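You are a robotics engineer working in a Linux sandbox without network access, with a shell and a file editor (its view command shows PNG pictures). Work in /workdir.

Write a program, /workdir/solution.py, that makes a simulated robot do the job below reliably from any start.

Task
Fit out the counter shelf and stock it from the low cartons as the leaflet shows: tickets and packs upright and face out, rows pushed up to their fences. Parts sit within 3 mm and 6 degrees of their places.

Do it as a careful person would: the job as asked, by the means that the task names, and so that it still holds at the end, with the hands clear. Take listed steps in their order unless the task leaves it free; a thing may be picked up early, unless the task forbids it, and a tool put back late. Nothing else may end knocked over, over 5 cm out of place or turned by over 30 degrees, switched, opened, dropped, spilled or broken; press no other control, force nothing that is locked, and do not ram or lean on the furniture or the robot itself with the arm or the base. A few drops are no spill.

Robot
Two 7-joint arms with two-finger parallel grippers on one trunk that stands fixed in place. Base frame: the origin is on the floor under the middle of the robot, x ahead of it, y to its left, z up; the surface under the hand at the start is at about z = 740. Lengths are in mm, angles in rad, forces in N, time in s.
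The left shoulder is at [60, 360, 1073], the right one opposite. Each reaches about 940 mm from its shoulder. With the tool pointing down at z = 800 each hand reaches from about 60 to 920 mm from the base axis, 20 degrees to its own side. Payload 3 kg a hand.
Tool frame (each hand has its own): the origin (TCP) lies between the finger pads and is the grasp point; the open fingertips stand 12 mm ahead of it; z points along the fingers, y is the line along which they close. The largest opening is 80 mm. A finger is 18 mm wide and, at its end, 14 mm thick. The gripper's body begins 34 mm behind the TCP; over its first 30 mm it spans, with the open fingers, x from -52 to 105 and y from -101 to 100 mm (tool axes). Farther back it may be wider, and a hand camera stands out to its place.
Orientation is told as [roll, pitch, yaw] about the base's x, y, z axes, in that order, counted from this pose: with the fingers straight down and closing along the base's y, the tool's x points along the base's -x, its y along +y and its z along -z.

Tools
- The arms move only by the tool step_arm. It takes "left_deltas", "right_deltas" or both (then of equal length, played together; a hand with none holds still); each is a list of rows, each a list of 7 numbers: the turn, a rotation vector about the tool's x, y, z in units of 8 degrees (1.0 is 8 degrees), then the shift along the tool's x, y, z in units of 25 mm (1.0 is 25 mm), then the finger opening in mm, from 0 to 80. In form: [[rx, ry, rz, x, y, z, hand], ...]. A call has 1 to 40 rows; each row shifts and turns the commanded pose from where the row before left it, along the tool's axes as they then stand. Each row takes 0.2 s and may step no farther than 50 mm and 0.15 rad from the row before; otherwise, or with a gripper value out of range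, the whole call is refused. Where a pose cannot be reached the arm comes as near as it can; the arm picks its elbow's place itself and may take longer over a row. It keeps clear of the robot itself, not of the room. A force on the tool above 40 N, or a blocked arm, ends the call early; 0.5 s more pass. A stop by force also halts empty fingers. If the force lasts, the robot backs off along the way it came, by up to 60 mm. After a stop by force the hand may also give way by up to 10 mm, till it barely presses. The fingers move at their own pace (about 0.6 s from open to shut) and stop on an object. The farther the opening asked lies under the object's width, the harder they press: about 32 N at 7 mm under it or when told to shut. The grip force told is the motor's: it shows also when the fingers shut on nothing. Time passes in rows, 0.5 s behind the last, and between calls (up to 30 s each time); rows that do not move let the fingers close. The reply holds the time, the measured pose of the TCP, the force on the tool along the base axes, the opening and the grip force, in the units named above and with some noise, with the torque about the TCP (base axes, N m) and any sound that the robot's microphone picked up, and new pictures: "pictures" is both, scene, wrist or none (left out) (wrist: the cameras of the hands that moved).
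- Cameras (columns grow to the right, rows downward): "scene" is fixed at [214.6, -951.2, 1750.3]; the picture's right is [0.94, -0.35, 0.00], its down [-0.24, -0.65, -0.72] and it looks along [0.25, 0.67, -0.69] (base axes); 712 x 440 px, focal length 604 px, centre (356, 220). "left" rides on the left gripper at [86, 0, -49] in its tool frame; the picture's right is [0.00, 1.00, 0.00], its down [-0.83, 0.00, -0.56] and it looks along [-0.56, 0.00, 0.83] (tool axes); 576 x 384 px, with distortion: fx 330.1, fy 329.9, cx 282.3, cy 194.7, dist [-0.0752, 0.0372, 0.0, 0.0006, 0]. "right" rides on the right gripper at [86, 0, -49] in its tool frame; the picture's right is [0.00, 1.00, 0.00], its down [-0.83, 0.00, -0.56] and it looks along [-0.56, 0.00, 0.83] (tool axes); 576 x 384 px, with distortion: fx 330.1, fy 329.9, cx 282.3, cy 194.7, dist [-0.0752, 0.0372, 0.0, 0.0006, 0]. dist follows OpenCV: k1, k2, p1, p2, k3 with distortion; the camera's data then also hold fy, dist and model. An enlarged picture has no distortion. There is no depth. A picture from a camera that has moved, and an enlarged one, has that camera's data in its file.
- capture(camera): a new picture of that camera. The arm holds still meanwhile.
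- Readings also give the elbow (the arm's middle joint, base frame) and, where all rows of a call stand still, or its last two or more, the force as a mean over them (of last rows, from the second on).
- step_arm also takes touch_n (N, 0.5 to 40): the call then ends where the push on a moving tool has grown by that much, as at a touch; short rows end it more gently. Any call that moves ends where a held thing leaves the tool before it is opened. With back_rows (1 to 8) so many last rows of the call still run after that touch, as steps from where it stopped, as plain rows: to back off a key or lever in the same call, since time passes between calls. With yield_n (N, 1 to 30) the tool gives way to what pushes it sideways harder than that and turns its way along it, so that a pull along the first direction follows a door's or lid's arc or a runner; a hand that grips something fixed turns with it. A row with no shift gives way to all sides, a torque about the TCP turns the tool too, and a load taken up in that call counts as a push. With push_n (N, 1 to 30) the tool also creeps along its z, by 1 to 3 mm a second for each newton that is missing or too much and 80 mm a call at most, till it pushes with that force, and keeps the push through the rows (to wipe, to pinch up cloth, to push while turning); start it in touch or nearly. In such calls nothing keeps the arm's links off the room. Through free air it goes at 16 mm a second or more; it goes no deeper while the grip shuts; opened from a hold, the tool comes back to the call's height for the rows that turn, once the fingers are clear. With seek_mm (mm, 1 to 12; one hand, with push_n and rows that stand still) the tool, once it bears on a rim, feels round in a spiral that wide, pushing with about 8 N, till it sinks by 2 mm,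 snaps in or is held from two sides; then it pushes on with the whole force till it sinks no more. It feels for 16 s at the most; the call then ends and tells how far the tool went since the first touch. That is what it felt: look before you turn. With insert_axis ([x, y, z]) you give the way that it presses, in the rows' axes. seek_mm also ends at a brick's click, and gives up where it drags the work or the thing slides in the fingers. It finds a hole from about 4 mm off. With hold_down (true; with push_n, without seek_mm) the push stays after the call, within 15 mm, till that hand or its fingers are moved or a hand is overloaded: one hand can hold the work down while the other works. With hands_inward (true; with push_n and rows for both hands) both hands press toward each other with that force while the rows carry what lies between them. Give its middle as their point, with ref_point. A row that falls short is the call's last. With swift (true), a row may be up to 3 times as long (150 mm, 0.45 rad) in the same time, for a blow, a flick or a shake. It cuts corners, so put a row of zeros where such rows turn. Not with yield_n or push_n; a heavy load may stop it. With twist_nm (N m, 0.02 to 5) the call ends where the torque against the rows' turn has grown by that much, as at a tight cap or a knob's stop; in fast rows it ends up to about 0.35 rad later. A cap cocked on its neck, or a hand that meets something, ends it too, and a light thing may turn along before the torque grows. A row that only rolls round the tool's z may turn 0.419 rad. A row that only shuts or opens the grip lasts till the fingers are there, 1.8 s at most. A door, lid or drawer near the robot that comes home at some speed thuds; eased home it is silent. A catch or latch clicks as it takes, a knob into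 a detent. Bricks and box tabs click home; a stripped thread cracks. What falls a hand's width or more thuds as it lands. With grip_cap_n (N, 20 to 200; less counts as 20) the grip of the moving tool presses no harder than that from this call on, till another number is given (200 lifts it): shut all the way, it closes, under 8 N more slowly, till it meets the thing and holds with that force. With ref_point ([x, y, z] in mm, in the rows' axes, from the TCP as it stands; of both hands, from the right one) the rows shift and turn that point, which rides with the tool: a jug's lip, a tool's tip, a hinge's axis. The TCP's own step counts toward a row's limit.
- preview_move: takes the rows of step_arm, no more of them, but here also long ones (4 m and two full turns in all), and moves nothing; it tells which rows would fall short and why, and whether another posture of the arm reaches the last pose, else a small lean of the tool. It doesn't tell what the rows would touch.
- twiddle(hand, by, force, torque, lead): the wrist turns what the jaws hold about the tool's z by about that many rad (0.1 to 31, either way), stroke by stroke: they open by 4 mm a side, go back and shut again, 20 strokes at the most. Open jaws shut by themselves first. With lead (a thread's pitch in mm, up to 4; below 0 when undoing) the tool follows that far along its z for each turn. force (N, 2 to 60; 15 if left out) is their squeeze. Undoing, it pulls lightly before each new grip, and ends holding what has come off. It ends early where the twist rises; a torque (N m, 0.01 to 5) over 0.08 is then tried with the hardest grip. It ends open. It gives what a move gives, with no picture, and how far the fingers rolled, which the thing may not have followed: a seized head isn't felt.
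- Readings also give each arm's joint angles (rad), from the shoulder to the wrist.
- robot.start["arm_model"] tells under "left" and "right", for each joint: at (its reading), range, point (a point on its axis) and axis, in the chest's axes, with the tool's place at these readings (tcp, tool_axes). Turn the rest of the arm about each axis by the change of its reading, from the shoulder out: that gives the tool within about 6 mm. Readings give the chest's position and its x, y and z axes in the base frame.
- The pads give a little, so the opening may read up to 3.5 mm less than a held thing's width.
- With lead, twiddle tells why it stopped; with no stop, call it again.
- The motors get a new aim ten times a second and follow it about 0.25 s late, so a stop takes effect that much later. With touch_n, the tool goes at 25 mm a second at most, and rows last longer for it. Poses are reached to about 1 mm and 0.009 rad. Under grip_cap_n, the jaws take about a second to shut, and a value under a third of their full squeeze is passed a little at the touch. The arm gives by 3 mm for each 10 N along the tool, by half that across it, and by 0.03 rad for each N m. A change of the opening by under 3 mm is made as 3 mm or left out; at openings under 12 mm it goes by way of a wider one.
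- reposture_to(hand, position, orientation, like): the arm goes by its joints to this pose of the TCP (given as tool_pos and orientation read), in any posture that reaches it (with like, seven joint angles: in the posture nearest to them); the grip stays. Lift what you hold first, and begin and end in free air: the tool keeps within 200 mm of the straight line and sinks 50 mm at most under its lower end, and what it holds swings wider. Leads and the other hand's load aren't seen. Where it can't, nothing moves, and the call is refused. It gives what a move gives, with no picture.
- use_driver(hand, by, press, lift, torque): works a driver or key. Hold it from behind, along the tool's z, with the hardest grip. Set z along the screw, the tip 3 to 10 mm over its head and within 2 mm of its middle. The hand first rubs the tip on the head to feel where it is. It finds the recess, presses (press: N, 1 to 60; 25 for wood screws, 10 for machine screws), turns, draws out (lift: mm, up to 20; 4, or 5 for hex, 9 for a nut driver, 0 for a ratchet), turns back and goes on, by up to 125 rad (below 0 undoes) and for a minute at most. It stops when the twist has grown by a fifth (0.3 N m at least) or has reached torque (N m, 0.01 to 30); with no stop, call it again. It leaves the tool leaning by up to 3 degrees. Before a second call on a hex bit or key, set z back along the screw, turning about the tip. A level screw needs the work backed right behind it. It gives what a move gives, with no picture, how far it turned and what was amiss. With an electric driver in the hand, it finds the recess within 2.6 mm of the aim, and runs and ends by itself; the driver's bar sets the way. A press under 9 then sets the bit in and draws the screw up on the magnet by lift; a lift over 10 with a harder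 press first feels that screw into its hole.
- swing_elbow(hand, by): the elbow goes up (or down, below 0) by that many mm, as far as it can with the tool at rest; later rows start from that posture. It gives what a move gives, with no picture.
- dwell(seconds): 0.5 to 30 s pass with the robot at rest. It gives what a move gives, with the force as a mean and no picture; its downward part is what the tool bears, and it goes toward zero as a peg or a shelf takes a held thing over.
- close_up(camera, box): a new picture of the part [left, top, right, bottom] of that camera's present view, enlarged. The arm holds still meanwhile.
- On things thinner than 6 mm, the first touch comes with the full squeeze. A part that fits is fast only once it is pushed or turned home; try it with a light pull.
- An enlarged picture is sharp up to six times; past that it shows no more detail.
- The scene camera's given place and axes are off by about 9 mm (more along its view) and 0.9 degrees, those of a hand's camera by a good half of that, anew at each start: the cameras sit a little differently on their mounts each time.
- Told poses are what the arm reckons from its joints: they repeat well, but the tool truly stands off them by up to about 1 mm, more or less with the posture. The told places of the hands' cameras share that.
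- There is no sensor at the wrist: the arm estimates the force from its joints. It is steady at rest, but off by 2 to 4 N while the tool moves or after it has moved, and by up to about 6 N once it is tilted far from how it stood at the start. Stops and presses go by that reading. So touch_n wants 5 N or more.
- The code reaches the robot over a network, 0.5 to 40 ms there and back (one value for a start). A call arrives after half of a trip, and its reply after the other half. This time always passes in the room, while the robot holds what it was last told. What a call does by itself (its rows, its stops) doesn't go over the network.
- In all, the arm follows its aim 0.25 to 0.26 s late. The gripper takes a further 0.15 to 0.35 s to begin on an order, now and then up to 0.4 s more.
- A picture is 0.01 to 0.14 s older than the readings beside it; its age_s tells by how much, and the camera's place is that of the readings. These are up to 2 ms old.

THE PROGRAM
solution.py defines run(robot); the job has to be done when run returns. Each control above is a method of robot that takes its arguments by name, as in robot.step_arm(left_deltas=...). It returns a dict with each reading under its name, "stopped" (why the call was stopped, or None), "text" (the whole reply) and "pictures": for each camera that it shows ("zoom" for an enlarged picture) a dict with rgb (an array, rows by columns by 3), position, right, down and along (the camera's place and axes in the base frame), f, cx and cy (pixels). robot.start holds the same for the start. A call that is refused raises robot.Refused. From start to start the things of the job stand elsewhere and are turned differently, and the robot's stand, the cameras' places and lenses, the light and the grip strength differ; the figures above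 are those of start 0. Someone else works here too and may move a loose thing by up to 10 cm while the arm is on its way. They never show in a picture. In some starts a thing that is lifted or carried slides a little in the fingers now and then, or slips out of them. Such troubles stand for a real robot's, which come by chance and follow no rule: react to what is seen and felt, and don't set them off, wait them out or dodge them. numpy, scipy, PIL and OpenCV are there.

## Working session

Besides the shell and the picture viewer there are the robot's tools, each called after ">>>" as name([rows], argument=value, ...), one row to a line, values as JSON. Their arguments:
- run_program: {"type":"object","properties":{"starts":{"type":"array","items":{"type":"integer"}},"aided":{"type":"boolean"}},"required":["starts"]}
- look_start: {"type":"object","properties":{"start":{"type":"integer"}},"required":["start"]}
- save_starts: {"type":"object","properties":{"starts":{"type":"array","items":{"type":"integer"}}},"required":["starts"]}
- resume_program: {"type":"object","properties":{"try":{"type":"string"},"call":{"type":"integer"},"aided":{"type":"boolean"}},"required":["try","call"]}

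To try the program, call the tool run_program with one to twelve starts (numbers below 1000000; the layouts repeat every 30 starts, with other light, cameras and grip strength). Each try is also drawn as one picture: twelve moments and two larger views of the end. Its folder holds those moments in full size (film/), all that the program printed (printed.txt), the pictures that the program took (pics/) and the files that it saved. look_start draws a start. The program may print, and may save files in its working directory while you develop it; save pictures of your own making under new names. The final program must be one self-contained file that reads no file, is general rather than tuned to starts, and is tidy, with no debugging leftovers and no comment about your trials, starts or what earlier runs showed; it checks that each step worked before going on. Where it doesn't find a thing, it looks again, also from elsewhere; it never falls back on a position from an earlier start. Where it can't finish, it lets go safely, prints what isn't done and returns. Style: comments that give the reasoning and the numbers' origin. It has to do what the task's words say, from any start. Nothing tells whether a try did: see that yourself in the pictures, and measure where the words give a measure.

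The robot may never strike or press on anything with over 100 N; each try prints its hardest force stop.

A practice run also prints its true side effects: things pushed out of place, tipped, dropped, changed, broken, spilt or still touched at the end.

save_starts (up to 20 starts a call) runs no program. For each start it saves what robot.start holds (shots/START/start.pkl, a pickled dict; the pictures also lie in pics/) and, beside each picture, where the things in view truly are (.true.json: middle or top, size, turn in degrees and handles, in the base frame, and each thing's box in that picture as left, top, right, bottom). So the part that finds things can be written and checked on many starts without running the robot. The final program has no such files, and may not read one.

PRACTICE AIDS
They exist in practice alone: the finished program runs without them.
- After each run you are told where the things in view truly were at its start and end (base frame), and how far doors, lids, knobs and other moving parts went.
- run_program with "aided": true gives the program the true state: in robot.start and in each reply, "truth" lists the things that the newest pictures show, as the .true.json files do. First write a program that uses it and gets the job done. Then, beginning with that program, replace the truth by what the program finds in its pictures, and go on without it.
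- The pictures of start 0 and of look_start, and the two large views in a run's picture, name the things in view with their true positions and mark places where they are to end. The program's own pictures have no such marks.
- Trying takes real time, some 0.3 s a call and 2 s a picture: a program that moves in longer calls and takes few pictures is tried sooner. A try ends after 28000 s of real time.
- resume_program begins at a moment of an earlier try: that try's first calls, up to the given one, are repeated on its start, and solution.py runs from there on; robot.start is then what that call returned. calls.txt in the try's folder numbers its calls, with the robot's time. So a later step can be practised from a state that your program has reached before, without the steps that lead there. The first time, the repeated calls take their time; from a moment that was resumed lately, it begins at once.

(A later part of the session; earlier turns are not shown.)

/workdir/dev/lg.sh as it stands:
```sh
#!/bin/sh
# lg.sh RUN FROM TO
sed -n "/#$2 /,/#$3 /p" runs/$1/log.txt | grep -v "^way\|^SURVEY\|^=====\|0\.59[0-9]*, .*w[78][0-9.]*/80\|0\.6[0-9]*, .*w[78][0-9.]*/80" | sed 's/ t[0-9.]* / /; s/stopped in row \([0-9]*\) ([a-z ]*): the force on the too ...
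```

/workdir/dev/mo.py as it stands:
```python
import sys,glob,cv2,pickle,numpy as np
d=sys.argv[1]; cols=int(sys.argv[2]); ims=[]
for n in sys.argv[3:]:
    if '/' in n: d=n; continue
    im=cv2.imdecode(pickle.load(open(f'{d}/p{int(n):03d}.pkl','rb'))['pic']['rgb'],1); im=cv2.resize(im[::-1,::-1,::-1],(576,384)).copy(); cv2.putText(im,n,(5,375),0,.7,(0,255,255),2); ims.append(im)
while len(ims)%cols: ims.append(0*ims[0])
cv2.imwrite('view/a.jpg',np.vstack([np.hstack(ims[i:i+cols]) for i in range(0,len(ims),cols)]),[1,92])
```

```bash
cd /workdir && cat src/30_things.py src/40_handling.py
```

```text
# ---------------------------------------------------------------- the loose things
# A thing's frame: the origin is the middle of its top and y runs along it. Its face is toward
# -x, so that it faces out when it is turned like the shelf.

RACK_Z, CARTON_Z = 746.0, 744.0           # the floors that the things stand on at first
RAILS_Z, RACK_HALF = 756.0, (54.5, 223.0) # the top of the rack, and half its width and length
RACK_SLOTS = 31.0 * np.arange(-1.5, 2)    # across it; each lies between two rails 6 mm wide
PACK_ROUNDING = 7.0                       # radius of a pack's long edges
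GENTLE, FIRM = 20, 200                    # the lowest cap on the grip's force, and none
PATTERN_MM = 0.5
HALF_TURN = Frame.at(yaw=np.pi)


def bar(half_length, half_width, y=0.0, point=0.0):
    """The outline of a bar along y, with ends that are pointed by so much."""
    half = np.array([[-half_width, half_length], [0, half_length + point], [half_width, half_length]])
    return np.vstack([half, -half]) + [0, y]


def oval(half_length, half_width, y):
    turn = np.linspace(0, 2 * np.pi, 24, endpoint=False)
    return np.transpose([half_width * np.cos(turn), y + half_length * np.sin(turn)])


class Kind:
    """A kind of thing: its size, and the patches (colour, outline) that it shows from above."""

    def __init__(self, name, length, thickness, height, *patches, lettered=False):
        self.name, self.length, self.thickness, self.height = name, length, thickness, height
        self.is_pack, self.lettered = thickness > 10, lettered
        self.squeeze = GENTLE if self.is_pack else FIRM
        self.span = 80 if self.is_pack else height + 8       # the opening that goes round top and foot
        self.end = patches[0][1][:, 1].max()
        self.colours = [colour for colour, _ in patches]
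        self.blur = 1.6 if self.is_pack else 1.0
        half = np.ceil(np.array([thickness, length]) / 2 + 6)
        self.grid = grid(*(np.arange(-h, h + 0.1, PATTERN_MM) for h in half))
        self.kernels = np.dstack([self.kernel(outline + half) for _, outline in patches]) / len(patches)

    def middle(self, frame):
        return frame @ Frame([0, 0, -self.height / 2])

    def top(self, middle):
        return middle @ Frame([0, 0, self.height / 2])

    def box(self, frame):
        """The box (frame of its middle, half sizes) round a thing of this kind, with 2 mm to spare."""
        return self.middle(frame), np.array([self.thickness, self.length, self.height]) / 2 + 2

    def kernel(self, outline):
        """Weights that answer 1 to a patch of this outline and 0 to an even ground. The ends count
        as much as the long sides, since they alone tell where a thin plate is along its slot."""
        fine = np.zeros(np.multiply(self.grid.shape[:2], 5), np.float32)
        cv2.fillPoly(fine, [np.int32(np.round(outline[:, ::-1] * 5 / PATTERN_MM + 2))], 1.0)
        mask = cv2.resize(fine, None, fx=0.2, fy=0.2, interpolation=cv2.INTER_AREA)
        bends = [gaussian_filter(mask, self.blur / PATTERN_MM, order) for order in ((2, 0), (0, 2))]
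        return sum(bend / np.sum(bend * mask) for bend in bends) / 2


# The colours and outlines are as a hand camera sees them from 155 mm straight above. Rounded
# things look a little smaller from there than they are.
WHITE = (225, 225, 230)
DIVIDER = Kind("divider", 149, 4, 56, ((76, 88, 165), bar(69.3, 2)))
LONG_FENCE = Kind("long fence", 142, 3, 43, (WHITE, bar(71, 1.5)))
SHORT_FENCE = Kind("short fence", 106, 3, 43, (WHITE, bar(53, 1.5)))
BLUE_TICKET = Kind("blue ticket", 80, 3, 51, ((84, 113, 180), bar(40, 1.5)))
YELLOW_TICKET = Kind("yellow ticket", 80, 3, 51, ((238, 214, 108), bar(40, 1.5)))
PURPLE_TICKET = Kind("purple ticket", 80, 3, 51, ((128, 103, 172), bar(40, 1.5)))
TRAVEL = Kind("travel pack", 130, 36, 64, ((37, 47, 147), bar(40, 14.5, point=18)),
              ((175, 192, 225), oval(9, 6, 29.2)))
POCKET = Kind("pocket pack", 100, 34, 66, ((39, 42, 106), bar(27, 14, point=15)),
              ((212, 195, 95), oval(7.5, 6.5, 24.3)), ((228, 228, 220), oval(8, 7, 0)),
              ((165, 190, 230), oval(7.5, 6.5, -23.8)))
LAVENDER = Kind("lavender pack", 136, 30, 86, ((150, 120, 215), bar(45, 12, point=13)),
                ((220, 210, 240), bar(19.3, 2.8, -19.8)), lettered=True)
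PACKS = (TRAVEL, POCKET, LAVENDER)
FENCES = (LONG_FENCE, SHORT_FENCE)
TICKETS = (BLUE_TICKET, YELLOW_TICKET, PURPLE_TICKET)
KINDS = (DIVIDER, *FENCES, *TICKETS, *PACKS)
CARTON = Kind("carton", 320, 160, 32, ((170, 125, 75), bar(160, 80)))


def likeness(rgb, colour):
    """From 0 to 1. Hue counts for more than brightness, which changes with the light. An
    overexposed camera pales a colour, so that look of it counts too."""
    misses = []
    for shade in (np.float32(colour), np.minimum(1.6 * np.float32(colour), 255)):
        off = np.log(rgb + 8) - np.log(shade + 8)
        hue = np.sum((off - off.mean(-1, keepdims=True)) ** 2, -1)
        brighter = np.log(rgb + 8).mean(-1) - np.log(np.float32(colour) + 8).mean()
        misses.append(hue / 0.3 ** 2 + (np.minimum(brighter, 0) / 0.9) ** 2
                      + (np.maximum(brighter, 0) / 1.6) ** 2)
    return 1 / (1 + np.where(rgb.max(-1) > 245, np.minimum(*misses), misses[0])) ** 2


def lettering(picture, frame):
    """How much the brightness varies along the right half of a top. Letters make it vary; a
    streak of glare, which is just as white, does not."""
    band = picture.sample(picture.grey, frame(grid(np.arange(-2, 2.1), np.arange(-38, -2, 0.5))))[0]
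    return np.mean(abs(gaussian_filter1d(band.mean(0), 1, order=1)))


def whole_plate(picture, kind, frame):
    """Whether the colour runs all along a plate's top, which tells it from a shorter plate, and
    stops at both sides, which tells it from the edge of a lying one. A short fence must also show
    both its ends, or it is part of a long one."""
    xs, ys = np.array([-7, 0, 7]), kind.end * np.linspace(-0.9, 0.9, 24)
    left, middle, right = likeness(picture.sample(picture.rgb, frame(grid(xs, ys)))[0], kind.colours[0])
    ys = kind.end * np.array([1, 1, -1, -1]) + [-2, 2, 2, -2]
    shades = np.log(picture.sample(picture.rgb, frame(grid([-0.5, 0, 0.5], ys)))[0].mean(0) + 8)
    return (np.sort(middle)[2] > 0.11 * np.median(middle)
            and max(np.median(left), np.median(right)) < 0.75 * np.median(middle)
            and (kind is not SHORT_FENCE or np.linalg.norm(shades[::2] - shades[1::2], axis=1).min() > 0.13))


def sightings(picture, kind, guess, reach, turn, count=1):
    """The best matches (score, frame) of a kind's top in a picture taken from above, within
    reach (along x and y) and turn of the guess, and at its height."""
    maps = np.dstack([likeness(picture.rgb, colour) for colour in kind.colours])
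    mm = kind.blur
    half = int(kind.length / 2 / mm) + 8
    xs, ys = (mm * np.arange(-int(r / mm) - half, int(r / mm) + half + 1) for r in reach)
    plan = picture.sample(maps, guess(grid(xs, ys)))[0]
    yaws = np.linspace(-turn, turn, 2 * int(turn * kind.length / (4 * mm)) + 3)
    if kind.is_pack:
        yaws = np.concatenate([yaws, yaws + np.pi])
    square = grid(*[mm * np.arange(-half, half + 1)] * 2)
    scores = []
    for yaw in yaws:
        where = np.float32((Frame.at(yaw=-yaw)(square) - kind.grid[0, 0]) / PATTERN_MM)
        turned = cv2.remap(kind.kernels, where[..., 1], where[..., 0], cv2.INTER_LINEAR)
        scores.append(cv2.matchTemplate(plan, turned, cv2.TM_CCORR))
    best, which = np.max(scores, 0), np.argmax(scores, 0)

    def refined(start):
        def placed(x):
            return start @ Frame.at(x[0], x[1], 0, x[2] / 50)

        fit = minimize(lambda x: -np.vdot(picture.sample(maps, placed(x)(kind.grid))[0], kind.kernels),
                       np.zeros(3), method="Nelder-Mead",
                       options=dict(initial_simplex=0.7 * np.eye(4, 3), xatol=0.03, fatol=1))
        return -fit.fun, placed(fit.x)

    found = []
    for _ in range(count):
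        i, j = np.unravel_index(best.argmax(), best.shape)
        score, frame = refined(guess @ Frame.at(xs[i + half], ys[j + half], 0, yaws[which[i, j]]))
        if kind.lettered and lettering(picture, frame @ HALF_TURN) > lettering(picture, frame):
            score, frame = refined(frame @ HALF_TURN)
        found.append((score, frame))
        di, dj = int((kind.thickness / 2 + 14) / mm), int(0.6 * kind.length / mm)
        best[max(i - di, 0):i + di, max(j - dj, 0):j + dj] = -1
    return sorted(found, key=lambda sighting: -sighting[0])


def genuine(picture, kind, score, frame):
    """Whether a sighting is of this kind, and not of one that looks somewhat like it."""
    if not kind.is_pack:
        return score > 0.24 and whole_plate(picture, kind, frame)
    return score > 0.18 and all(
        score > sightings(picture, other, frame.shifted(UP * (other.height - kind.height)),
                          (12, 16), 0.1)[0][0]
        for other in PACKS if other is not kind)



# ---------------------------------------------------------------- taking and setting down

SEAT_DEPTH = 12.0          # every slot's floor lies this far under the deck
FINGER_GAP = 16.5          # a finger's thickness, and room to open a little
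SAG = 15.0                 # a thing may have slid down this far and still be held
VIEW_HEIGHT = 155.0        # the longest thing just fills a picture from here
CARRY_PACE = 25.0          # mm a row

# What a hand holds: the tool's pose in the thing's frame, the opening, and where it came from.
Load = namedtuple("Load", "kind grip width home")


def grip_on(arm, kind, along=0.0):
    """The tool's pose in the frame of a thing that it holds by its faces, with the camera to the
    arm's own side. A pack is taken high, so that the gripper clears the taller packs beside it."""
    depth = 14 if not kind.is_pack else 8 if kind is LAVENDER else 6
    return hand(0, arm.side * along, -depth, -arm.side * np.pi / 2)


def leaning(kind, angle):
    """A pack's frame, in its upright one, once it has rolled back by this angle on the rounded
    edge of its foot."""
    centre = np.array([kind.thickness / 2 - PACK_ROUNDING, 0, PACK_ROUNDING - kind.height])
    return Frame(centre + [PACK_ROUNDING * angle, 0, 0]) @ Frame.at(pitch=angle) @ Frame(-centre)


def inspect(arm, kind, frame, reach=(22, 40)):
    """An upright thing's frame, measured from straight above, where an error in its height does
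    not shift it. None if no such thing stands within reach of the frame."""
    for _ in range(4):
        picture = arm.look_down(frame.origin + VIEW_HEIGHT * UP, wrap(frame.yaw, np.pi))
        score, seen = sightings(picture, kind, frame, reach, 0.15)[0]
        log('see', kind.name, arm.robot.n, round(score, 2), seen.origin, round(np.degrees(seen.yaw), 1), true_of(arm, kind, seen))
        off, frame = abs((frame.inverse() @ seen).origin), seen
        if off[0] < kind.thickness / 6 + 2 and off[1] < 8:
            break
    return frame if score > 0.35 * kind.is_pack and genuine(picture, kind, score, frame) else None


def gauge(arm, kind, place):
    """How far a plate's top stands beside its place, and how far above it. The first shows from
    straight above; the second by how much the top shifts when it is seen from one side."""
    across, slopes = [], []
    for aside in (0, 60 * np.sign(place.axes[:, 0] @ (arm.shoulder + [550, 0, 0] - place.origin))):
        picture = arm.look_down(place([aside, 0, VIEW_HEIGHT]), wrap(place.yaw, np.pi))
        guess = place @ Frame([across[0] if across else 0, 0, 0])
        score, seen = sightings(picture, kind, guess, (7, 1), 0.03)[0]
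        log('placed', arm.robot.n, round(score, 2), (place.inverse() @ seen).origin, true_of(arm, kind, seen))
        if score < 0.12:
            raise Astray("it does not stand in its slot", kind, place)
        across.append((place.inverse() @ seen).origin[0])
        eye = place.inverse()(picture.eye)
        slopes.append((across[-1] - eye[0]) / eye[2])
    high = (across[1] - across[0]) / (slopes[1] - slopes[0])
    log('GAUGE', kind.name, round(across[0] - high * slopes[0], 1), round(high, 1))
    return across[0], high


def close_on(arm, load, force):
    """Shuts the fingers and checks by their opening that they hold the load. On a plate they shut
    no farther than needed, so that a miss does not sweep it away."""
    arm.grip(0 if load.kind.is_pack else max(0, load.width - 8), grip_cap_n=force)
    if not -2 < arm.width - load.width < 2 + 2.5 * load.kind.is_pack:      # a pack may stand a little askew
        raise Astray("the fingers did not close on it", load.kind, arm.pose @ load.grip.inverse())
    arm.load = load


def take(arm, kind, frame, grip):
    """Grips an upright thing by its faces and eases it off its floor."""
    grasp = frame @ grip
    arm.opening = kind.thickness + (7 if kind.is_pack else 9)
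    arm.move(*arm.way_to(grasp.at_height(frame.origin[2] + 55), frame.origin[2] + 55))
    arm.feel(grasp, touch_n=8)
    short = arm.pose.origin - grasp.origin
    if np.linalg.norm(short) > 4:
        raise Astray("the fingers did not get round it", kind, frame)
    close_on(arm, Load(kind, grip.shifted(short[2] * UP), kind.thickness, frame), kind.squeeze)
    arm.move(arm.pose.shifted(15 * UP), pace=5)


def carry(arm, place):
    """Lifts the load clear of everything that stands, and takes it across to above the place."""
    kind, grip = arm.load.kind, arm.load.grip
    tallest = DECK_Z + (kind.height if kind.is_pack else DIVIDER.height - SEAT_DEPTH)
    up, *across, _ = arm.way_to(place @ grip, tallest + SAG + kind.height + grip.origin[2])
    arm.move(up, pace=CARRY_PACE)
    arm.move(*across, pace=CARRY_PACE)


def lower(arm, place, *via):
    """Lowers the load till it bears on something; returns how far above its place that is."""
    goal = place @ arm.load.grip
    near = min(SAG, arm.pose.origin[2] - goal.origin[2] + 3)
    arm.touch_down(*(goal.shifted(shift) for shift in (*via, near * UP, -4 * UP)))
    log('touch', arm.pose.origin - goal.origin)
    return arm.pose.origin[2] - goal.origin[2]


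def let_go(arm, *via):
    """Opens no wider than needed, so as to touch no neighbour, and rises clear."""
    arm.load = None
    arm.grip(max(12, arm.width + 3.2))
    arm.move(*via, [arm.pose, *via][-1].at_height(arm.pose.origin[2] + 42), pace=7)


def stand(arm, place, room, slack=0.0):
    """Sets the pack down, coming in from a little behind so as not to graze what is in front.
    If the row in front stands back by some slack, the pack's foot first shoves it up."""
    behind = place.shifted([slack, 0, 0])
    carry(arm, behind.shifted([room, 0, 0]))
    sag = lower(arm, behind, [room, 0, SAG + 8])
    if sag > SAG + 3:
        raise Trouble("something is in the way where it is to stand")
    if slack:
        skim = place.shifted((sag + 3) * UP) @ arm.load.grip
        arm.feel(arm.pose.shifted(3 * UP), skim.shifted([-1.5, 0, 0]), pace=2, touch_n=8)
        lower(arm, place)
    if place.axes[0, 2] < 0.1:
        return let_go(arm)
    # Once the front finger is above the row, the rear one tips the leaning pack forward.
    above = (place @ arm.load.grip).shifted(max(15, sag) * UP)
    let_go(arm, *(above.shifted([-ahead, 0, ahead / 4]) for ahead in (0, 2, 4, 6)))


def slot_in(arm, place, attempts):
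    """Lowers the plate into a slot; returns whether it is in. If it bears early it has met the rim,
    or it has slid in the fingers and is home already; feeling round for the slot settles both."""
    goal = place @ arm.load.grip
    sank = False
    for attempt in range(attempts):
        aside = (arm.pose.origin - goal.origin) * [attempt, attempt, 0]
        start = arm.pose.origin[2] - goal.origin[2] + 3 * attempt
        if lower(arm, place.shifted(aside), start * UP) < 3:
            return True
        caught = arm.step([[0.0] * 6] * 3, push_n=8, seek_mm=3)
        high = arm.pose.origin[2] - goal.origin[2]
        log('SEEK', arm.pose.origin - goal.origin, caught)
        if not caught:    # then its press stays in the commanded pose, at 0.4 mm a newton
            arm.feel(arm.pose.shifted(0.4 * arm.force))
        if high < 3:
            return True
        sank = sank or caught
    return high < (SAG + 3 if sank else 7)      # the lowest rim is 9 mm over its slot's floor


def nudge(arm, kind, place, lean):
    """Pushes a leaning plate's top slowly to its place with one finger, and no farther, or it
    would tip over to the other side. The tips stay above the lower plates beside it."""
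    arm.opening = kind.thickness + 9
    start = place @ grip_on(arm, kind).at_height(7).shifted([lean, 0, 0])
    way = -place.axes[:, 0] * (lean + np.sign(lean) * 4.5)
    arm.move(*arm.way_to(start.shifted(15 * UP), place.origin[2] + 50))
    if not arm.feel(start, pace=6, touch_n=8):
        arm.feel(start.shifted(way), pace=1.2, touch_n=8)
    arm.move(start.shifted(0.7 * way + 2 * UP), start.shifted(0.7 * way + 25 * UP), pace=6)


def put_back(arm):
    """Returns the load to where it was taken from."""
    home = arm.load.home
    carry(arm, home)
    if arm.load.kind.is_pack:
        lower(arm, home)
    else:
        slot_in(arm, home, 1)
    let_go(arm)
```

```bash
cd /workdir && cat dev/fake.py && grep -n "LEDGE_X\|^RAIL\|HOLDER_\|SHELF_HALF *[,=]" src/20_shelf.py | head -20 && grep -i "shelf\|calib" runs/062_start87/log.txt | head -8; ls runs/062_start87 | head -20
```

```text
# kinematic stand-in: smoke test of the planning code
exec(open('/workdir/dev/load.py').read())
import time
MV=[]
def log(*a):
    if a[0]=='MOVE': MV.append(a[1])
class Fake:
    class Refused(Exception): pass
    def __init__(s):
        s.start=pickle.load(open('/workdir/shots/0/start.pkl','rb')); s.r=dict(s.start)
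    def step_arm(s,**k):
        h='left' if 'left_deltas' in k else 'right'; r=s.r=dict(s.r)
        p=hand(*r[h+'_tool_pos'],*r[h+'_orientation'][::-1])
        for row in k[h+'_deltas']: p=p@Frame.twist(np.r_[np.array(row[3:6])*25,np.radians(row[:3])*8])
        r[h+'_tool_pos']=p.origin; r[h+'_orientation']=Rotation.from_matrix((p@FINGERS_DOWN).axes).as_euler('xyz')
        r[h+'_grip_width']=s.kind.height if row[6]==s.kind.height-8 else row[6] or s.kind.thickness
        r['stopped']='touch' if k.get('touch_n')==5.5 else None; r['text']=''
        return r
    def reposture_to(s,**k): return s.r
    swing_elbow=reposture_to
def job_for(n,kind):
    rb=Fake(); rb.kind=kind; job=Job(rb); job.shelf=Frame.at(517,50,DECK_Z); job.rack=Frame.at(517+RACK_X,50,RACK_Z,.02)
    for a in job.arms: a.shelf=job.shelf
    job.placed={(x,y):(k,seat_of(k,x,y)) for k,x,y in STEPS[:n]}
    homes=[(3,100),(2,100),(3,-100),(2,-100),(1,150),(1,0),(1,-150),(0,125),(0,0),(0,-125)]
    fr=[job.rack@Frame([RACK_SLOTS[i],y,k.height]) for (i,y),(k,_,_) in zip(homes,STEPS)]
    job.standing=[Thing(STEPS[i][0],fr[i],True) for i in range(n+1,10)]; job.homes[kind]=fr[n]; job.active=job.arms[0]
    return job
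if __name__=='__main__':
  for n,x,y,z,yaw,lean in [(0,-92,100,778,0,-35),(3,-60,-100,753,0,110),(3,-80,-100,758,0,90),(1,-105,100,758,5,90),(5,-140,0,757.5,0,90),(5,-53,0,750,0,-65),(5,-52,0,750,0,115),(7,-50,130,755,0,55),(7,-50,130,755,0,-125),(7,-32,130,766.5,0,90),(7,30,130,769.5,0,90),(2,100,-30,770,70,90),(5,30,0,769.5,10,90),(7,-150,120,762,0,50),(4,-152,150,772,0,-40),(3,-64,100,742,0,90),(3,-64,101,742,0,90),(7,-62,101,741.5,0,90),(5,-58,101,741.5,0,90),(3,-62,102,750,0,107)]:
    kind=STEPS[n][0]; job=job_for(n,kind); MV.clear(); job.note_rack(job.rack@Frame([{100:-27,101:-64,102:-19}[y] if z<751 and y>99 else 0,0,0])); t=time.time()
    f=kind.top(Frame.at(517+x,50+y,z,np.radians(yaw),np.radians(lean)))
    try: r=job.right_plate(kind,f,Stray(kind,f))
    except Trouble as e: r=e
    a=job.active
    print(kind.name,x,y,z,lean,MV,r,(a.pose.origin-[517,50,0]).round(),round(a.angles(a.pose)[2],2),round(time.time()-t,1))
7:DECK_DEPTH, SHELF_HALF = 150.0, 213.0
10:RAIL = (-8.2, -4.3)                       # the pale front rail; the fences go in just behind it
11:HOLDER_X, HOLDER_Z = -27.3, -3.0          # middle of a ticket holder's mouth
12:HOLDER_OUTER, HOLDER_INNER = (5.15, 43.85), (2.1, 40.8)
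13:LEDGE_X = -34.0                           # the front of the ledge that the holders stand on
39:        for (dx, dy), sign in ((HOLDER_OUTER, 1), (HOLDER_INNER, -1)):
40:            rectangle(HOLDER_X - dx, HOLDER_X + dx, lane - dy, lane + dy, HOLDER_Z, True, sign)
49:    return [(shelf @ Frame([np.mean(RAIL), 0, -6]), (3, SHELF_HALF, 6)),
50:            *((shelf @ Frame([HOLDER_X, y, HOLDER_Z - 5]), (*np.add(HOLDER_OUTER, 1), 5)) for y in LANES)]
54:    return shelf @ Frame([DECK_DEPTH + 3, 0, 0]), (5, SHELF_HALF, WALL_HEIGHT + 2)
65:        for (dx, dy), value in ((HOLDER_OUTER, 0.75), (HOLDER_INNER, 0.15)):
66:            shade[(abs(x - HOLDER_X) < dx) & (abs(y - lane) < dy)] = value
calls.txt
film
film.png
loc0060.pk
loc0088.pk
loc0116.pk
loc0148.pk
loc0163.pk
loc0176.pk
log.txt
p004.pkl
p006.pkl
p008.pkl
p010.pkl
p012.pkl
p016.pkl
p018.pkl
p020.pkl
p022.pkl
p024.pkl
```

```bash
cd /workdir && grep -n "  L[0-9]\|^MOVE\|^GAP\|^RACK\|ASTRAY\|TROUBLE" runs/062_start91/log.txt | tail -50; cat dev/lg2.sh
```

```text
395:MOVE drag
423:RACK 10.415832940112159 0.5 1.1102230246251565e-16
424:  L299 1.12/0.00 [406 -62 756] [177   0 -81] err [ 0  2 -1] y-3 t90
429:MOVE take
502:ASTRAY drop
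558:ASTRAY drop
582:RACK 12.602362919382355 -2.0 1.1102230246251565e-16
583:  L416 0.59/0.00 [509  44 754] [177   0 -59] err [0 1 2] y-3 t63
588:MOVE take
589:MOVE draw
590:MOVE gap
591:GAP 53.31439288538701 True 22.314392885387008
611:RACK 10.812288966667806 -4.5 0.060000000000000164
612:  L435 0.55/0.00 [519  45 757] [ 0  0 53] err [0 1 2] y0 t55
617:MOVE take
618:MOVE draw
634:RACK 12.454740937303315 -4.5 0.012000000000000122
635:  L450 0.62/0.00 [512  45 759] [-179    0  -64] err [0 1 2] y1 t67
640:MOVE take
641:MOVE draw
642:MOVE gap
643:GAP 46.80697684555685 True 15.806976845556846
663:RACK 13.485836228075128 -3.0 -0.03199999999999992
664:  L469 0.51/0.00 [526  43 763] [179   0 -52] err [0 1 2] y-1 t56
669:MOVE take
670:MOVE draw
686:RACK 10.273844201574319 -4.0 0.016000000000000125
687:  L484 0.85/0.00 [510  42 762] [ 0  0 75] err [-1  1  0] y0 t80
692:MOVE take
693:MOVE draw
709:RACK 11.411316306503371 0.0 1.1102230246251565e-16
710:  L499 0.91/0.00 [496  41 758] [-180    0   94] err [-1  1  1] y0 t90
715:MOVE take
716:MOVE gap
717:GAP 36.52601170430762 True 5.526011704307621
718:MOVE swing
719:MOVE drag
735:RACK 10.763237549140392 0.0 1.1102230246251565e-16
736:  L514 0.97/0.00 [486  41 758] [180   0  94] err [-1  1  1] y0 t90
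741:MOVE take
747:ASTRAY the fingers did not close on it
761:RACK 11.621189312002388 0.0 1.1102230246251565e-16
762:  L532 0.93/0.00 [482  40 758] [-178    0  -84] err [0 1 1] y2 t90
767:MOVE take
773:ASTRAY the fingers did not close on it
787:RACK 10.038341321892554 0.0 1.1102230246251565e-16
788:  L550 0.89/0.00 [478  39 757] [ 4  0 84] err [0 1 0] y4 t90
793:MOVE take
799:ASTRAY the fingers did not close on it
803:TROUBLE it has fallen and could not be stood up
#!/bin/sh
dev/lg.sh $1 $2 $3 125 | sed 's/ g[0-9.]* / /; s/{touch_n: /T/; s/\[-\?0\.0[0-9]*,-\?0\.0[0-9]*,/[/' | grep -v "^row\|^LANE\|reposture"
```

```bash
cd /workdir && sed -n 736,803p runs/062_start91/log.txt | cut -c1-220; cat src/10_base.py | sed -n 100,327p
```

```text
  L514 0.97/0.00 [486  41 758] [180   0  94] err [-1  1  1] y0 t90
way [-0. -1.  0.] [-1.  0.  0.] 1.02
way [-0. -1.  0.] [ 1. -0. -0.] 0.03
way [0. 1. 0.] [-1.  0.  0.] 0.0
way [0. 1. 0.] [ 1. -0. -0.] 1.17
MOVE take
   #515 t987.6 l n1 [494.0, -67.8, 916.8] [0.002, 0.595, -1.575] F[2.5, -2.9, -1.6] w80.1/80 g0.1  
   #516 t990.3 l n8 [486.8, 64.6, 825.3] [-0.054, 0.0, -1.574] F[2.6, 0.5, 0.6] w59.0/59 g0.2  
   #517 t992.8 l n2 [486.6, 63.6, 775.4] [-0.054, 0.0, -1.574] F[1.4, -0.7, -0.3] w59.0/59 g0.1 {'touch_n': 7} 
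   #518 t994.6 l n5 [487.9, 65.0, 769.1] [-0.051, 0.0, -1.574] F[2.3, 0.1, 0.5] w59.0/59 g0.0 {'touch_n': 5.5} stopped in row 5 (left hand): the force on the tool changed by as much as was asked; the commanded pose now l
   #519 t996.6 l n2 [486.9, 64.5, 770.1] [-0.059, -0.007, -1.574] F[1.5, 2.1, 2.0] w44.2/43 g0.1 {'grip_cap_n': 20} 
ASTRAY the fingers did not close on it
   #520 t999.3 l n11 [486.1, 64.3, 898.8] [-0.058, -0.007, -1.574] F[3.0, -0.7, -0.3] w44.2/44 g0.1  
   #521 t1003.2 l n16 [400.0, 619.0, 1050.0] [0.002, 0.002, -0.799] F[1.8, 0.8, 1.1] w44.2/44 g0.1  
   #522 reposture_to [-0.143, -0.382, -0.483, 2.484, -0.209, 1.009, -1.285]
   #523 t1008.9 l n17 [511.4, 2.0, 915.5] [0.0, 0.595, -1.567] F[2.2, 0.2, -0.3] w80.1/80 g0.0  
   #524 t1009.6 l n1 [511.4, 2.4, 915.7] [0.002, 0.595, -1.566] F[2.3, 0.2, -0.3] w80.1/80 g0.0 {'pictures': 'wrist'} 
   #525 t1011.2 l n5 [630.1, 1.6, 915.9] [0.0, 0.602, -1.572] F[2.9, -1.0, -0.6] w80.1/80 g0.1  
   #526 t1011.9 l n1 [630.0, 1.4, 916.2] [0.002, 0.6, -1.573] F[2.8, -1.1, -0.5] w80.1/80 g0.0 {'pictures': 'wrist'} 
   #527 t1013.7 l n6 [510.6, 71.7, 916.1] [0.002, 0.595, -1.573] F[2.6, -0.4, -1.9] w80.1/80 g0.0  
   #528 t1014.4 l n1 [510.8, 71.6, 915.9] [0.0, 0.597, -1.573] F[2.7, -0.2, -1.9] w80.1/80 g0.0 {'pictures': 'wrist'} 
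   #529 t1016.1 l n6 [390.9, 1.2, 917.3] [0.0, 0.595, -1.571] F[2.1, -0.6, -1.4] w80.1/80 g0.1  
   #530 t1016.9 l n1 [391.4, 1.6, 917.3] [-0.002, 0.595, -1.571] F[2.2, -0.6, 0.2] w80.1/80 g0.0 {'pictures': 'wrist'} 
   #531 t1018.6 l n6 [510.1, -67.5, 915.4] [-0.003, 0.595, -1.571] F[1.7, -2.3, 0.2] w80.1/80 g0.0  
   #532 t1019.4 l n1 [510.1, -67.6, 915.3] [-0.002, 0.595, -1.571] F[2.8, -1.3, 0.8] w80.1/80 g0.2 {'pictures': 'wrist'} 
RACK 11.621189312002388 0.0 1.1102230246251565e-16
  L532 0.93/0.00 [482  40 758] [-178    0  -84] err [0 1 1] y2 t90
way [ 0. -1.  0.] [1. 0. 0.] 0.02
way [ 0. -1.  0.] [-1. -0.  0.] 1.05
way [-0.  1. -0.] [1. 0. 0.] 1.19
way [-0.  1. -0.] [-1. -0. -0.] 0.02
MOVE take
   #533 t1021.6 l n1 [510.1, -67.6, 915.4] [-0.002, 0.595, -1.571] F[2.9, -1.2, 0.9] w80.1/80 g0.0  
   #534 t1024.7 l n8 [480.8, 65.6, 825.8] [-0.059, -0.004, -1.536] F[1.8, 0.9, -0.5] w60.1/59 g0.0  
   #535 t1027.3 l n2 [481.7, 67.3, 775.6] [-0.052, 0.0, -1.536] F[0.2, 1.1, -1.0] w60.1/59 g0.1 {'touch_n': 7} 
   #536 t1029.1 l n5 [482.5, 65.8, 768.8] [-0.045, 0.0, -1.534] F[2.2, 1.1, 0.0] w60.1/59 g0.1 {'touch_n': 5.5} stopped in row 5 (left hand): the force on the tool changed by as much as was asked; the commanded pose now 
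   #537 t1031.0 l n2 [482.1, 66.0, 770.0] [-0.054, 0.0, -1.536] F[3.5, 0.5, 2.4] w42.5/43 g0.1 {'grip_cap_n': 20} 
ASTRAY the fingers did not close on it
   #538 t1033.7 l n11 [482.3, 66.2, 898.4] [-0.052, 0.0, -1.536] F[1.0, 1.3, -1.0] w42.5/43 g0.0  
   #539 t1037.6 l n16 [400.3, 619.4, 1048.5] [-0.007, -0.002, -0.796] F[2.4, 0.0, -1.4] w42.5/43 g0.1  
   #540 reposture_to [-0.138, -0.377, -0.492, 2.48, -0.204, 1.012, -1.286]
   #541 t1043.4 l n17 [507.9, 0.5, 918.2] [-0.002, 0.597, -1.572] F[2.5, 0.5, -0.6] w79.4/80 g0.0  
   #542 t1044.1 l n1 [507.8, 0.5, 918.1] [-0.002, 0.597, -1.571] F[2.9, 0.2, -0.5] w79.4/80 g0.1 {'pictures': 'wrist'} 
   #543 t1045.7 l n5 [626.8, 2.2, 916.3] [-0.002, 0.597, -1.572] F[1.7, -2.2, 0.2] w79.4/80 g0.0  
   #544 t1046.4 l n1 [626.5, 2.0, 916.4] [-0.002, 0.597, -1.572] F[1.6, -2.3, 0.5] w79.4/80 g0.0 {'pictures': 'wrist'} 
   #545 t1048.2 l n6 [506.8, 71.2, 915.2] [0.0, 0.595, -1.571] F[1.0, 0.5, -1.2] w79.4/80 g0.0  
   #546 t1048.9 l n1 [506.8, 71.2, 915.3] [-0.002, 0.595, -1.571] F[1.3, 0.6, -1.3] w79.4/80 g0.1 {'pictures': 'wrist'} 
   #547 t1050.6 l n6 [386.6, 1.2, 917.0] [0.0, 0.597, -1.571] F[1.1, -0.3, -1.4] w79.4/80 g0.2  
   #548 t1051.4 l n1 [386.9, 1.4, 916.8] [-0.002, 0.595, -1.571] F[1.8, -0.4, -1.5] w79.4/80 g0.0 {'pictures': 'wrist'} 
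   #549 t1053.1 l n6 [507.1, -67.8, 915.9] [0.005, 0.592, -1.567] F[2.6, 0.7, 0.0] w79.4/80 g0.1  
   #550 t1053.8 l n1 [507.0, -67.7, 916.1] [0.005, 0.592, -1.567] F[3.0, 0.4, -0.2] w79.4/80 g0.0 {'pictures': 'wrist'} 
RACK 10.038341321892554 0.0 1.1102230246251565e-16
  L550 0.89/0.00 [478  39 757] [ 4  0 84] err [0 1 0] y4 t90
way [-0.1  1.   0. ] [1.  0.1 0. ] 1.2
way [-0.1  1.   0. ] [-1.  -0.1 -0. ] 0.02
way [ 0.1 -1.   0. ] [1.  0.1 0. ] 0.02
way [ 0.1 -1.   0. ] [-1.  -0.1 -0. ] 1.04
MOVE take
   #551 t1056.2 l n1 [507.0, -67.7, 916.1] [0.005, 0.592, -1.567] F[3.0, 0.3, -0.2] w79.4/80 g0.2  
   #552 t1059.4 l n9 [476.5, 59.4, 825.9] [-0.057, -0.002, -1.499] F[3.0, 0.5, 1.1] w59.8/59 g0.1  
   #553 t1061.9 l n2 [476.8, 59.4, 775.6] [-0.057, 0.0, -1.499] F[1.2, -0.1, -0.8] w59.8/59 g0.0 {'touch_n': 7} 
   #554 t1063.6 l n5 [477.1, 60.0, 769.4] [-0.049, -0.003, -1.498] F[2.4, 0.8, 1.0] w59.8/59 g0.1 {'touch_n': 5.5} stopped in row 5 (left hand): the force on the tool changed by as much as was asked; the commanded pose n
   #555 t1065.8 l n2 [477.2, 59.4, 770.1] [-0.056, 0.0, -1.498] F[2.8, 0.4, 2.4] w42.2/43 g0.0 {'grip_cap_n': 20} 
ASTRAY the fingers did not close on it
   #556 t1068.5 l n11 [477.4, 59.9, 899.6] [-0.054, 0.0, -1.497] F[3.6, 0.1, -1.8] w42.2/43 g0.0  
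   #557 t1072.3 l n16 [400.6, 618.4, 1049.6] [-0.005, 0.0, -0.806] F[4.1, -0.6, -0.5] w42.2/43 g0.1  
   #558 reposture_to [-0.133, -0.38, -0.492, 2.482, -0.209, 1.014, -1.29]
TROUBLE it has fallen and could not be stood up
TRUNK_X = 290.0                                          # the wrist stays this far ahead of the trunk
CLEAR_Z = 900.0                                          # an empty hand passes over everything


def hand(x, y, z, yaw=0.0, pitch=0.0, roll=0.0):
    """A tool pose, with its angles counted as the robot tells them."""
    return Frame.at(x, y, z, yaw, pitch, roll) @ FINGERS_DOWN


class Picture:
    """A hand camera's picture. Its pose is the told one, corrected by the arm's mount."""

    def __init__(self, data, arm):
        self.arm, self.width = arm, arm.width
        self.rgb = np.asarray(data["rgb"], np.float32)
        self.grey = self.rgb.mean(2)
        axes = np.transpose([data["right"], data["down"], data["along"]])
        self.told = Frame(data["position"], Rotation.from_matrix(axes).as_matrix())
        self.tool = self.told @ CAMERA.inverse()
        self.focal = np.array([data["f"], data.get("fy", data["f"])])
        self.centre = np.array([data["cx"], data["cy"]]) - 0.5   # told from the pixel's corner
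        self.dist = data.get("dist", np.zeros(5))
        self.size = np.array(self.grey.shape[::-1])

    @property
    def eye(self):
        return self.told(self.arm.mount[:3])

    def project(self, points, mount=None):
        """Pixels of points; those outside the lens's field land far off the picture."""
        camera = self.told @ Frame.twist(self.arm.mount if mount is None else mount)
        q = camera.inverse()(points)
        depth = np.maximum(q[..., 2], 1e-3)
        x, y = np.clip(q[..., 0] / depth, -3, 3), np.clip(q[..., 1] / depth, -3, 3)
        k1, k2, p1, p2, k3 = self.dist
        r = np.minimum(x * x + y * y, 2.0)
        bent = np.stack([x * k + 2 * p1 * x * y + p2 * (r + 2 * x * x),
                         y * k + 2 * p2 * x * y + p1 * (r + 2 * y * y)], -1)
        return self.centre + self.focal * bent

    def inside(self, pixels, margin=0):
        return np.all((pixels >= margin) & (pixels <= self.size - 1 - margin), -1)

    def fingers(self):
        """Boxes round this hand's own fingers, which hide what is behind them."""
        return [(self.tool @ Frame([0, side * (self.width / 2 + 16), -12]), (15, 20, 28))
                for side in (-1, 1)]

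    def clear(self, boxes=()):
        """1 for the pixels that show neither the fingers nor one of these boxes."""
        mask = np.ones(self.grey.shape, np.float32)
        corners = np.reshape(np.meshgrid(*[(-1, 1)] * 3), (3, 8)).T
        for frame, half in [*self.fingers(), *boxes]:
            cv2.fillConvexPoly(mask, cv2.convexHull(np.int32(self.project(frame(corners * half)))), 0)
        return mask

    def sample(self, image, points):
        """The image's values at a grid of points in the room, and which of them are in view."""
        pixels = self.project(points).astype(np.float32)
        values = cv2.remap(image, pixels[..., 0], pixels[..., 1], cv2.INTER_LINEAR,
                           borderMode=cv2.BORDER_REPLICATE)
        return values, self.inside(pixels)


class Arm:
    """One arm, moved to poses in the base frame."""

    def __init__(self, robot, name):
        self.robot, self.name = robot, name
        self.side = 1 if name == "left" else -1
        self.shoulder = np.array([60.0, self.side * 360.0, 1073.0])
        self.reply = robot.start
        self.opening = 80.0
        self.mount = np.zeros(6)     # how the camera sits off its told pose
        self.shelf = None            # the shelf's frame as this arm reckons it
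        self.cast = np.ones(3)       # the camera's colour cast
        self.load = None             # what the fingers hold
        self.bias = Frame()
        self.picture(robot.start["pictures"][name])

    def read(self, what):
        return np.array(self.reply[f"{self.name}_{what}"], float)

    @property
    def width(self):
        return float(self.read("grip_width"))

    @property
    def force(self):
        return self.read("contact_force")

    @property
    def told(self):
        return hand(*self.read("tool_pos"), *self.read("orientation")[::-1])

    @property
    def pose(self):
        return Frame(self.told.origin + self.bias.origin, self.bias.axes @ self.told.axes)

    def picture(self, data):
        # The tool's readings stand off the camera's by a steady millimetre or so. Everything is
        # measured by camera, so the readings are brought into line with it.
        picture = Picture(data, self)
        self.bias = Frame(picture.tool.origin - self.told.origin, picture.tool.axes @ self.told.axes.T)
        return picture

    def look(self):
        """A picture after a short rest, since pictures are a little older than their pose."""
        self.step([[0.0] * 6], pictures="wrist")
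        return self.picture(self.reply["pictures"][self.name])

    def step(self, rows, **options):
        """Plays rows at the present opening; returns why they were stopped, or None."""
        rows = [[float(v) for v in row] + [float(min(self.opening, 80))] for row in rows]
        for first in range(0, len(rows), MAX_ROWS):
            deltas = {f"{self.name}_deltas": rows[first:first + MAX_ROWS]}
            self.reply = self.robot.step_arm(**deltas, **options)
            self.check_load()
            if self.reply["stopped"] or "out of reach" in self.reply["text"]:
                break
        return self.reply["stopped"]

    def check_load(self):
        load = self.load
        if load and ("left the tool" in str(self.reply["stopped"])
                     or self.width < max(0.6 * load.width, self.opening + 1)):
            self.load = None
            raise Astray("it slipped out of the fingers", load.kind, self.pose @ load.grip.inverse())

    def angles(self, pose):
        """Roll, pitch and yaw; the yaw is cut where the wrist's joint has its stop."""
        roll, pitch, yaw = Rotation.from_matrix((pose @ FINGERS_DOWN).axes).as_euler("xyz")
        middle = -self.side * 1.0
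        return np.array([roll, pitch, middle + wrap(yaw - middle)])

    def between(self, start, goal, pace=ROW_MM):
        """Poses along the straight line from start to goal, a row apart."""
        angles = self.angles(start)
        shift, turn = goal.origin - start.origin, self.angles(goal) - angles
        count = int(max(np.linalg.norm(shift) / pace, np.abs(turn).sum() / ROW_RAD)) + 1
        return [hand(*(start.origin + share * shift), *(angles + share * turn)[::-1])
                for share in np.arange(1, count + 1) / count]

    def feel(self, *poses, pace=ROW_MM, **options):
        """Moves through the poses, pace mm a row at most; returns whether something stopped it."""
        rows, last = [], self.pose
        for goal in poses:
            for pose in self.between(last, goal, pace):
                step, last = last.inverse() @ pose, pose
                rows.append([*Rotation.from_matrix(step.axes).as_rotvec(degrees=True) / 8,
                             *step.origin / 25])
        stopped = bool(self.step(rows, **options))
        if not stopped and "push_n" not in options and np.linalg.norm(self.pose.origin - last.origin) > 10:
            raise Trouble(f"the {self.name} arm does not reach {last.origin.round()}")
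        return stopped

    def touch_down(self, *poses):
        """Goes through the poses, slowly to the last; returns whether it touched something. The
        force reading may start up falsely on the quick part, so the slow part is always tried."""
        self.feel(*poses[:-1], touch_n=7)
        return self.feel(poses[-1], pace=2, touch_n=5.5)

    def move(self, *poses, pace=ROW_MM):
        """Moves through free air."""
        if self.feel(*poses, pace=pace):
            raise Trouble(f"the {self.name} arm was stopped: {self.reply['stopped']}")

    def stretch(self, place):
        """How far out from the shoulder a place lies."""
        return np.linalg.norm((place.origin - self.shoulder)[:2])

    def reaches(self, pose):
        """Whether the hand can work in this pose and above it."""
        return NEAR < self.stretch(pose) < REACH and self.excess(pose) <= 0

    def excess(self, pose, margin=0.0):
        """By how much the wrist would be too far from the shoulder, or (below 0) too near."""
        offset = pose([0, 0, -WRIST_BACK]) - self.shoulder
        x, y, z = offset @ pose.axes
        span = np.hypot(z, np.hypot(x, y) - WRIST_ASIDE)
        return span - np.clip(span, WRIST_SPAN[0] + margin, WRIST_SPAN[1] - margin)

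    def awkwardness(self, pose):
        """Roughly how many mm a pose is out of bounds: by the arm's reach, by bringing the wrist
        near the trunk, or by the wrist's stop."""
        twist = abs(self.angles(pose)[2] + self.side * 1.0)
        return (abs(self.excess(pose, 12)) + max(0, TRUNK_X - pose([0, 0, -WRIST_BACK])[0])
                + 200 * max(0, twist - 2.8))

    def within_reach(self, pose):
        """The pose, moved level to or from the shoulder as far as the arm needs."""
        outward = unit((pose([0, 0, -WRIST_BACK]) - self.shoulder) * [1, 1, 0])
        for _ in range(4):
            pose = pose.shifted(-self.excess(pose) * outward)
        return pose

    def way_to(self, goal, height=CLEAR_Z):
        """The poses of a way that leads up, across at a safe height, and down."""
        up, over = (pose.at_height(max(pose.origin[2], height)) for pose in (self.pose, goal))
        return [*map(self.within_reach, [up, *self.between(up, over)]), goal]

    def take_posture(self, joints):
        """Keeps the tool's pose, with the arm as near to these joint angles as it can be."""
        try:
            self.reply = self.robot.reposture_to(
                hand=self.name, position=self.read("tool_pos").tolist(),
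                orientation=self.read("orientation").tolist(), like=list(joints))
        except self.robot.Refused:
            pass

    def look_down(self, eye, yaw=0.0):
        """A picture straight down from this point, or from as near to it as the arm comes. The
        hand has to lean for that; it leans whichever way keeps the wrist within reach."""
        tilted = [hand(0, 0, 0, yaw - self.side * quarter * np.pi / 2, CAMERA_LEAN) for quarter in (1, 0, 2, -1)]
        goal = self.within_reach(min((pose.shifted(eye - pose(CAMERA(self.mount[:3]))) for pose in tilted),
                                     key=self.awkwardness))
        step = self.pose.inverse() @ goal
        near = np.linalg.norm(step.origin) < 70 and step.axes[0, 0] > 0.98
        self.opening = 80.0
        self.move(*([goal] if near else self.way_to(goal)))
        return self.look()

    def grip(self, opening, **options):
        self.opening = opening
        self.step([[0.0] * 6] * 2, **options)
```

```bash
cd /workdir && ls runs/062_start91 | tail -30 | tr '\n' ' '; python3 dev/mo.py runs/062_start91 2 524 526 542 548; sed -n 424,440p runs/062_start91/log.txt | cut -c1-160
```

```text
p467.pkl p469.pkl p476.pkl p478.pkl p480.pkl p482.pkl p484.pkl p491.pkl p493.pkl p495.pkl p497.pkl p499.pkl p506.pkl p508.pkl p510.pkl p512.pkl p514.pkl p524.pkl p526.pkl p528.pkl p530.pkl p532.pkl p542.pkl p544.pkl p546.pkl p548.pkl p550.pkl pics printed.txt solution.py   L299 1.12/0.00 [406 -62 756] [177   0 -81] err [ 0  2 -1] y-3 t90
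way [-0.1 -1.   0. ] [ 1.  -0.1  0. ] 0.93
way [-0.1 -1.   0. ] [-1.   0.1 -0. ] 0.87
way [ 0.1  1.  -0. ] [ 1.  -0.1  0. ] 0.93
way [ 0.1  1.  -0. ] [-1.   0.1 -0. ] 0.87
MOVE take
   #300 t570.2 r n1 [406.4, -75.5, 910.8] [0.0, 0.6, 1.569] F[-0.7, 0.6, -0.7] w79.9/80 g0.0  
   #301 t572.5 r n8 [403.4, -101.9, 829.0] [-0.002, 0.0, 1.515] F[-1.6, -0.1, 0.7] w50.8/51 g0.1  
   #302 t575.1 r n2 [403.4, -102.1, 777.9] [0.0, 0.0, 1.515] F[-1.4, 1.3, 0.9] w50.8/51 g0.0 {'touch_n': 7} 
   #303 t576.6 r n5 [403.1, -101.5, 768.4] [0.0, 0.0, 1.515] F[-0.4, 0.6, 1.2] w50.8/51 g0.0 {'touch_n': 5.5} 
   #304 t578.1 r n2 [403.1, -101.4, 768.5] [-0.002, 0.0, 1.515] F[-0.6, 0.5, 0.9] w42.2/35 g16.9 {'grip_cap_n': 20} 
   #305 t583.6 r n25 [469.6, -22.7, 992.2] [-0.784, -0.006, 3.14] F[-2.7, -0.5, -0.8] w42.2/35 g17.1  
   #306 t587.1 l n14 [416.9, 23.3, 1026.9] [-0.785, 0.002, 0.0] F[2.8, 2.1, 0.3] w24.4/24 g0.0  
   #307 t589.7 l n2 [415.9, -10.7, 989.9] [-0.785, 0.0, 0.0] F[1.9, 0.2, -0.7] w24.4/24 g0.1 {'touch_n': 6} 
   #308 t591.0 l n2 [416.0, -10.4, 989.8] [-0.792, 0.005, 0.002] F[1.1, 0.0, 0.3] w3.1/0 g38.2 {'grip_cap_n': 200} 
   #309 t592.1 r n2 [469.4, -22.9, 992.2] [-0.782, -0.006, 3.138] F[-1.8, 0.1, 0.1] w54.1/54 g0.0  
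   #310 t593.5 r n4 [509.2, -115.1, 1083.9] [-0.782, -0.006, 3.138] F[-2.3, 1.4, -0.4] w54.1/54 g0.0  
```

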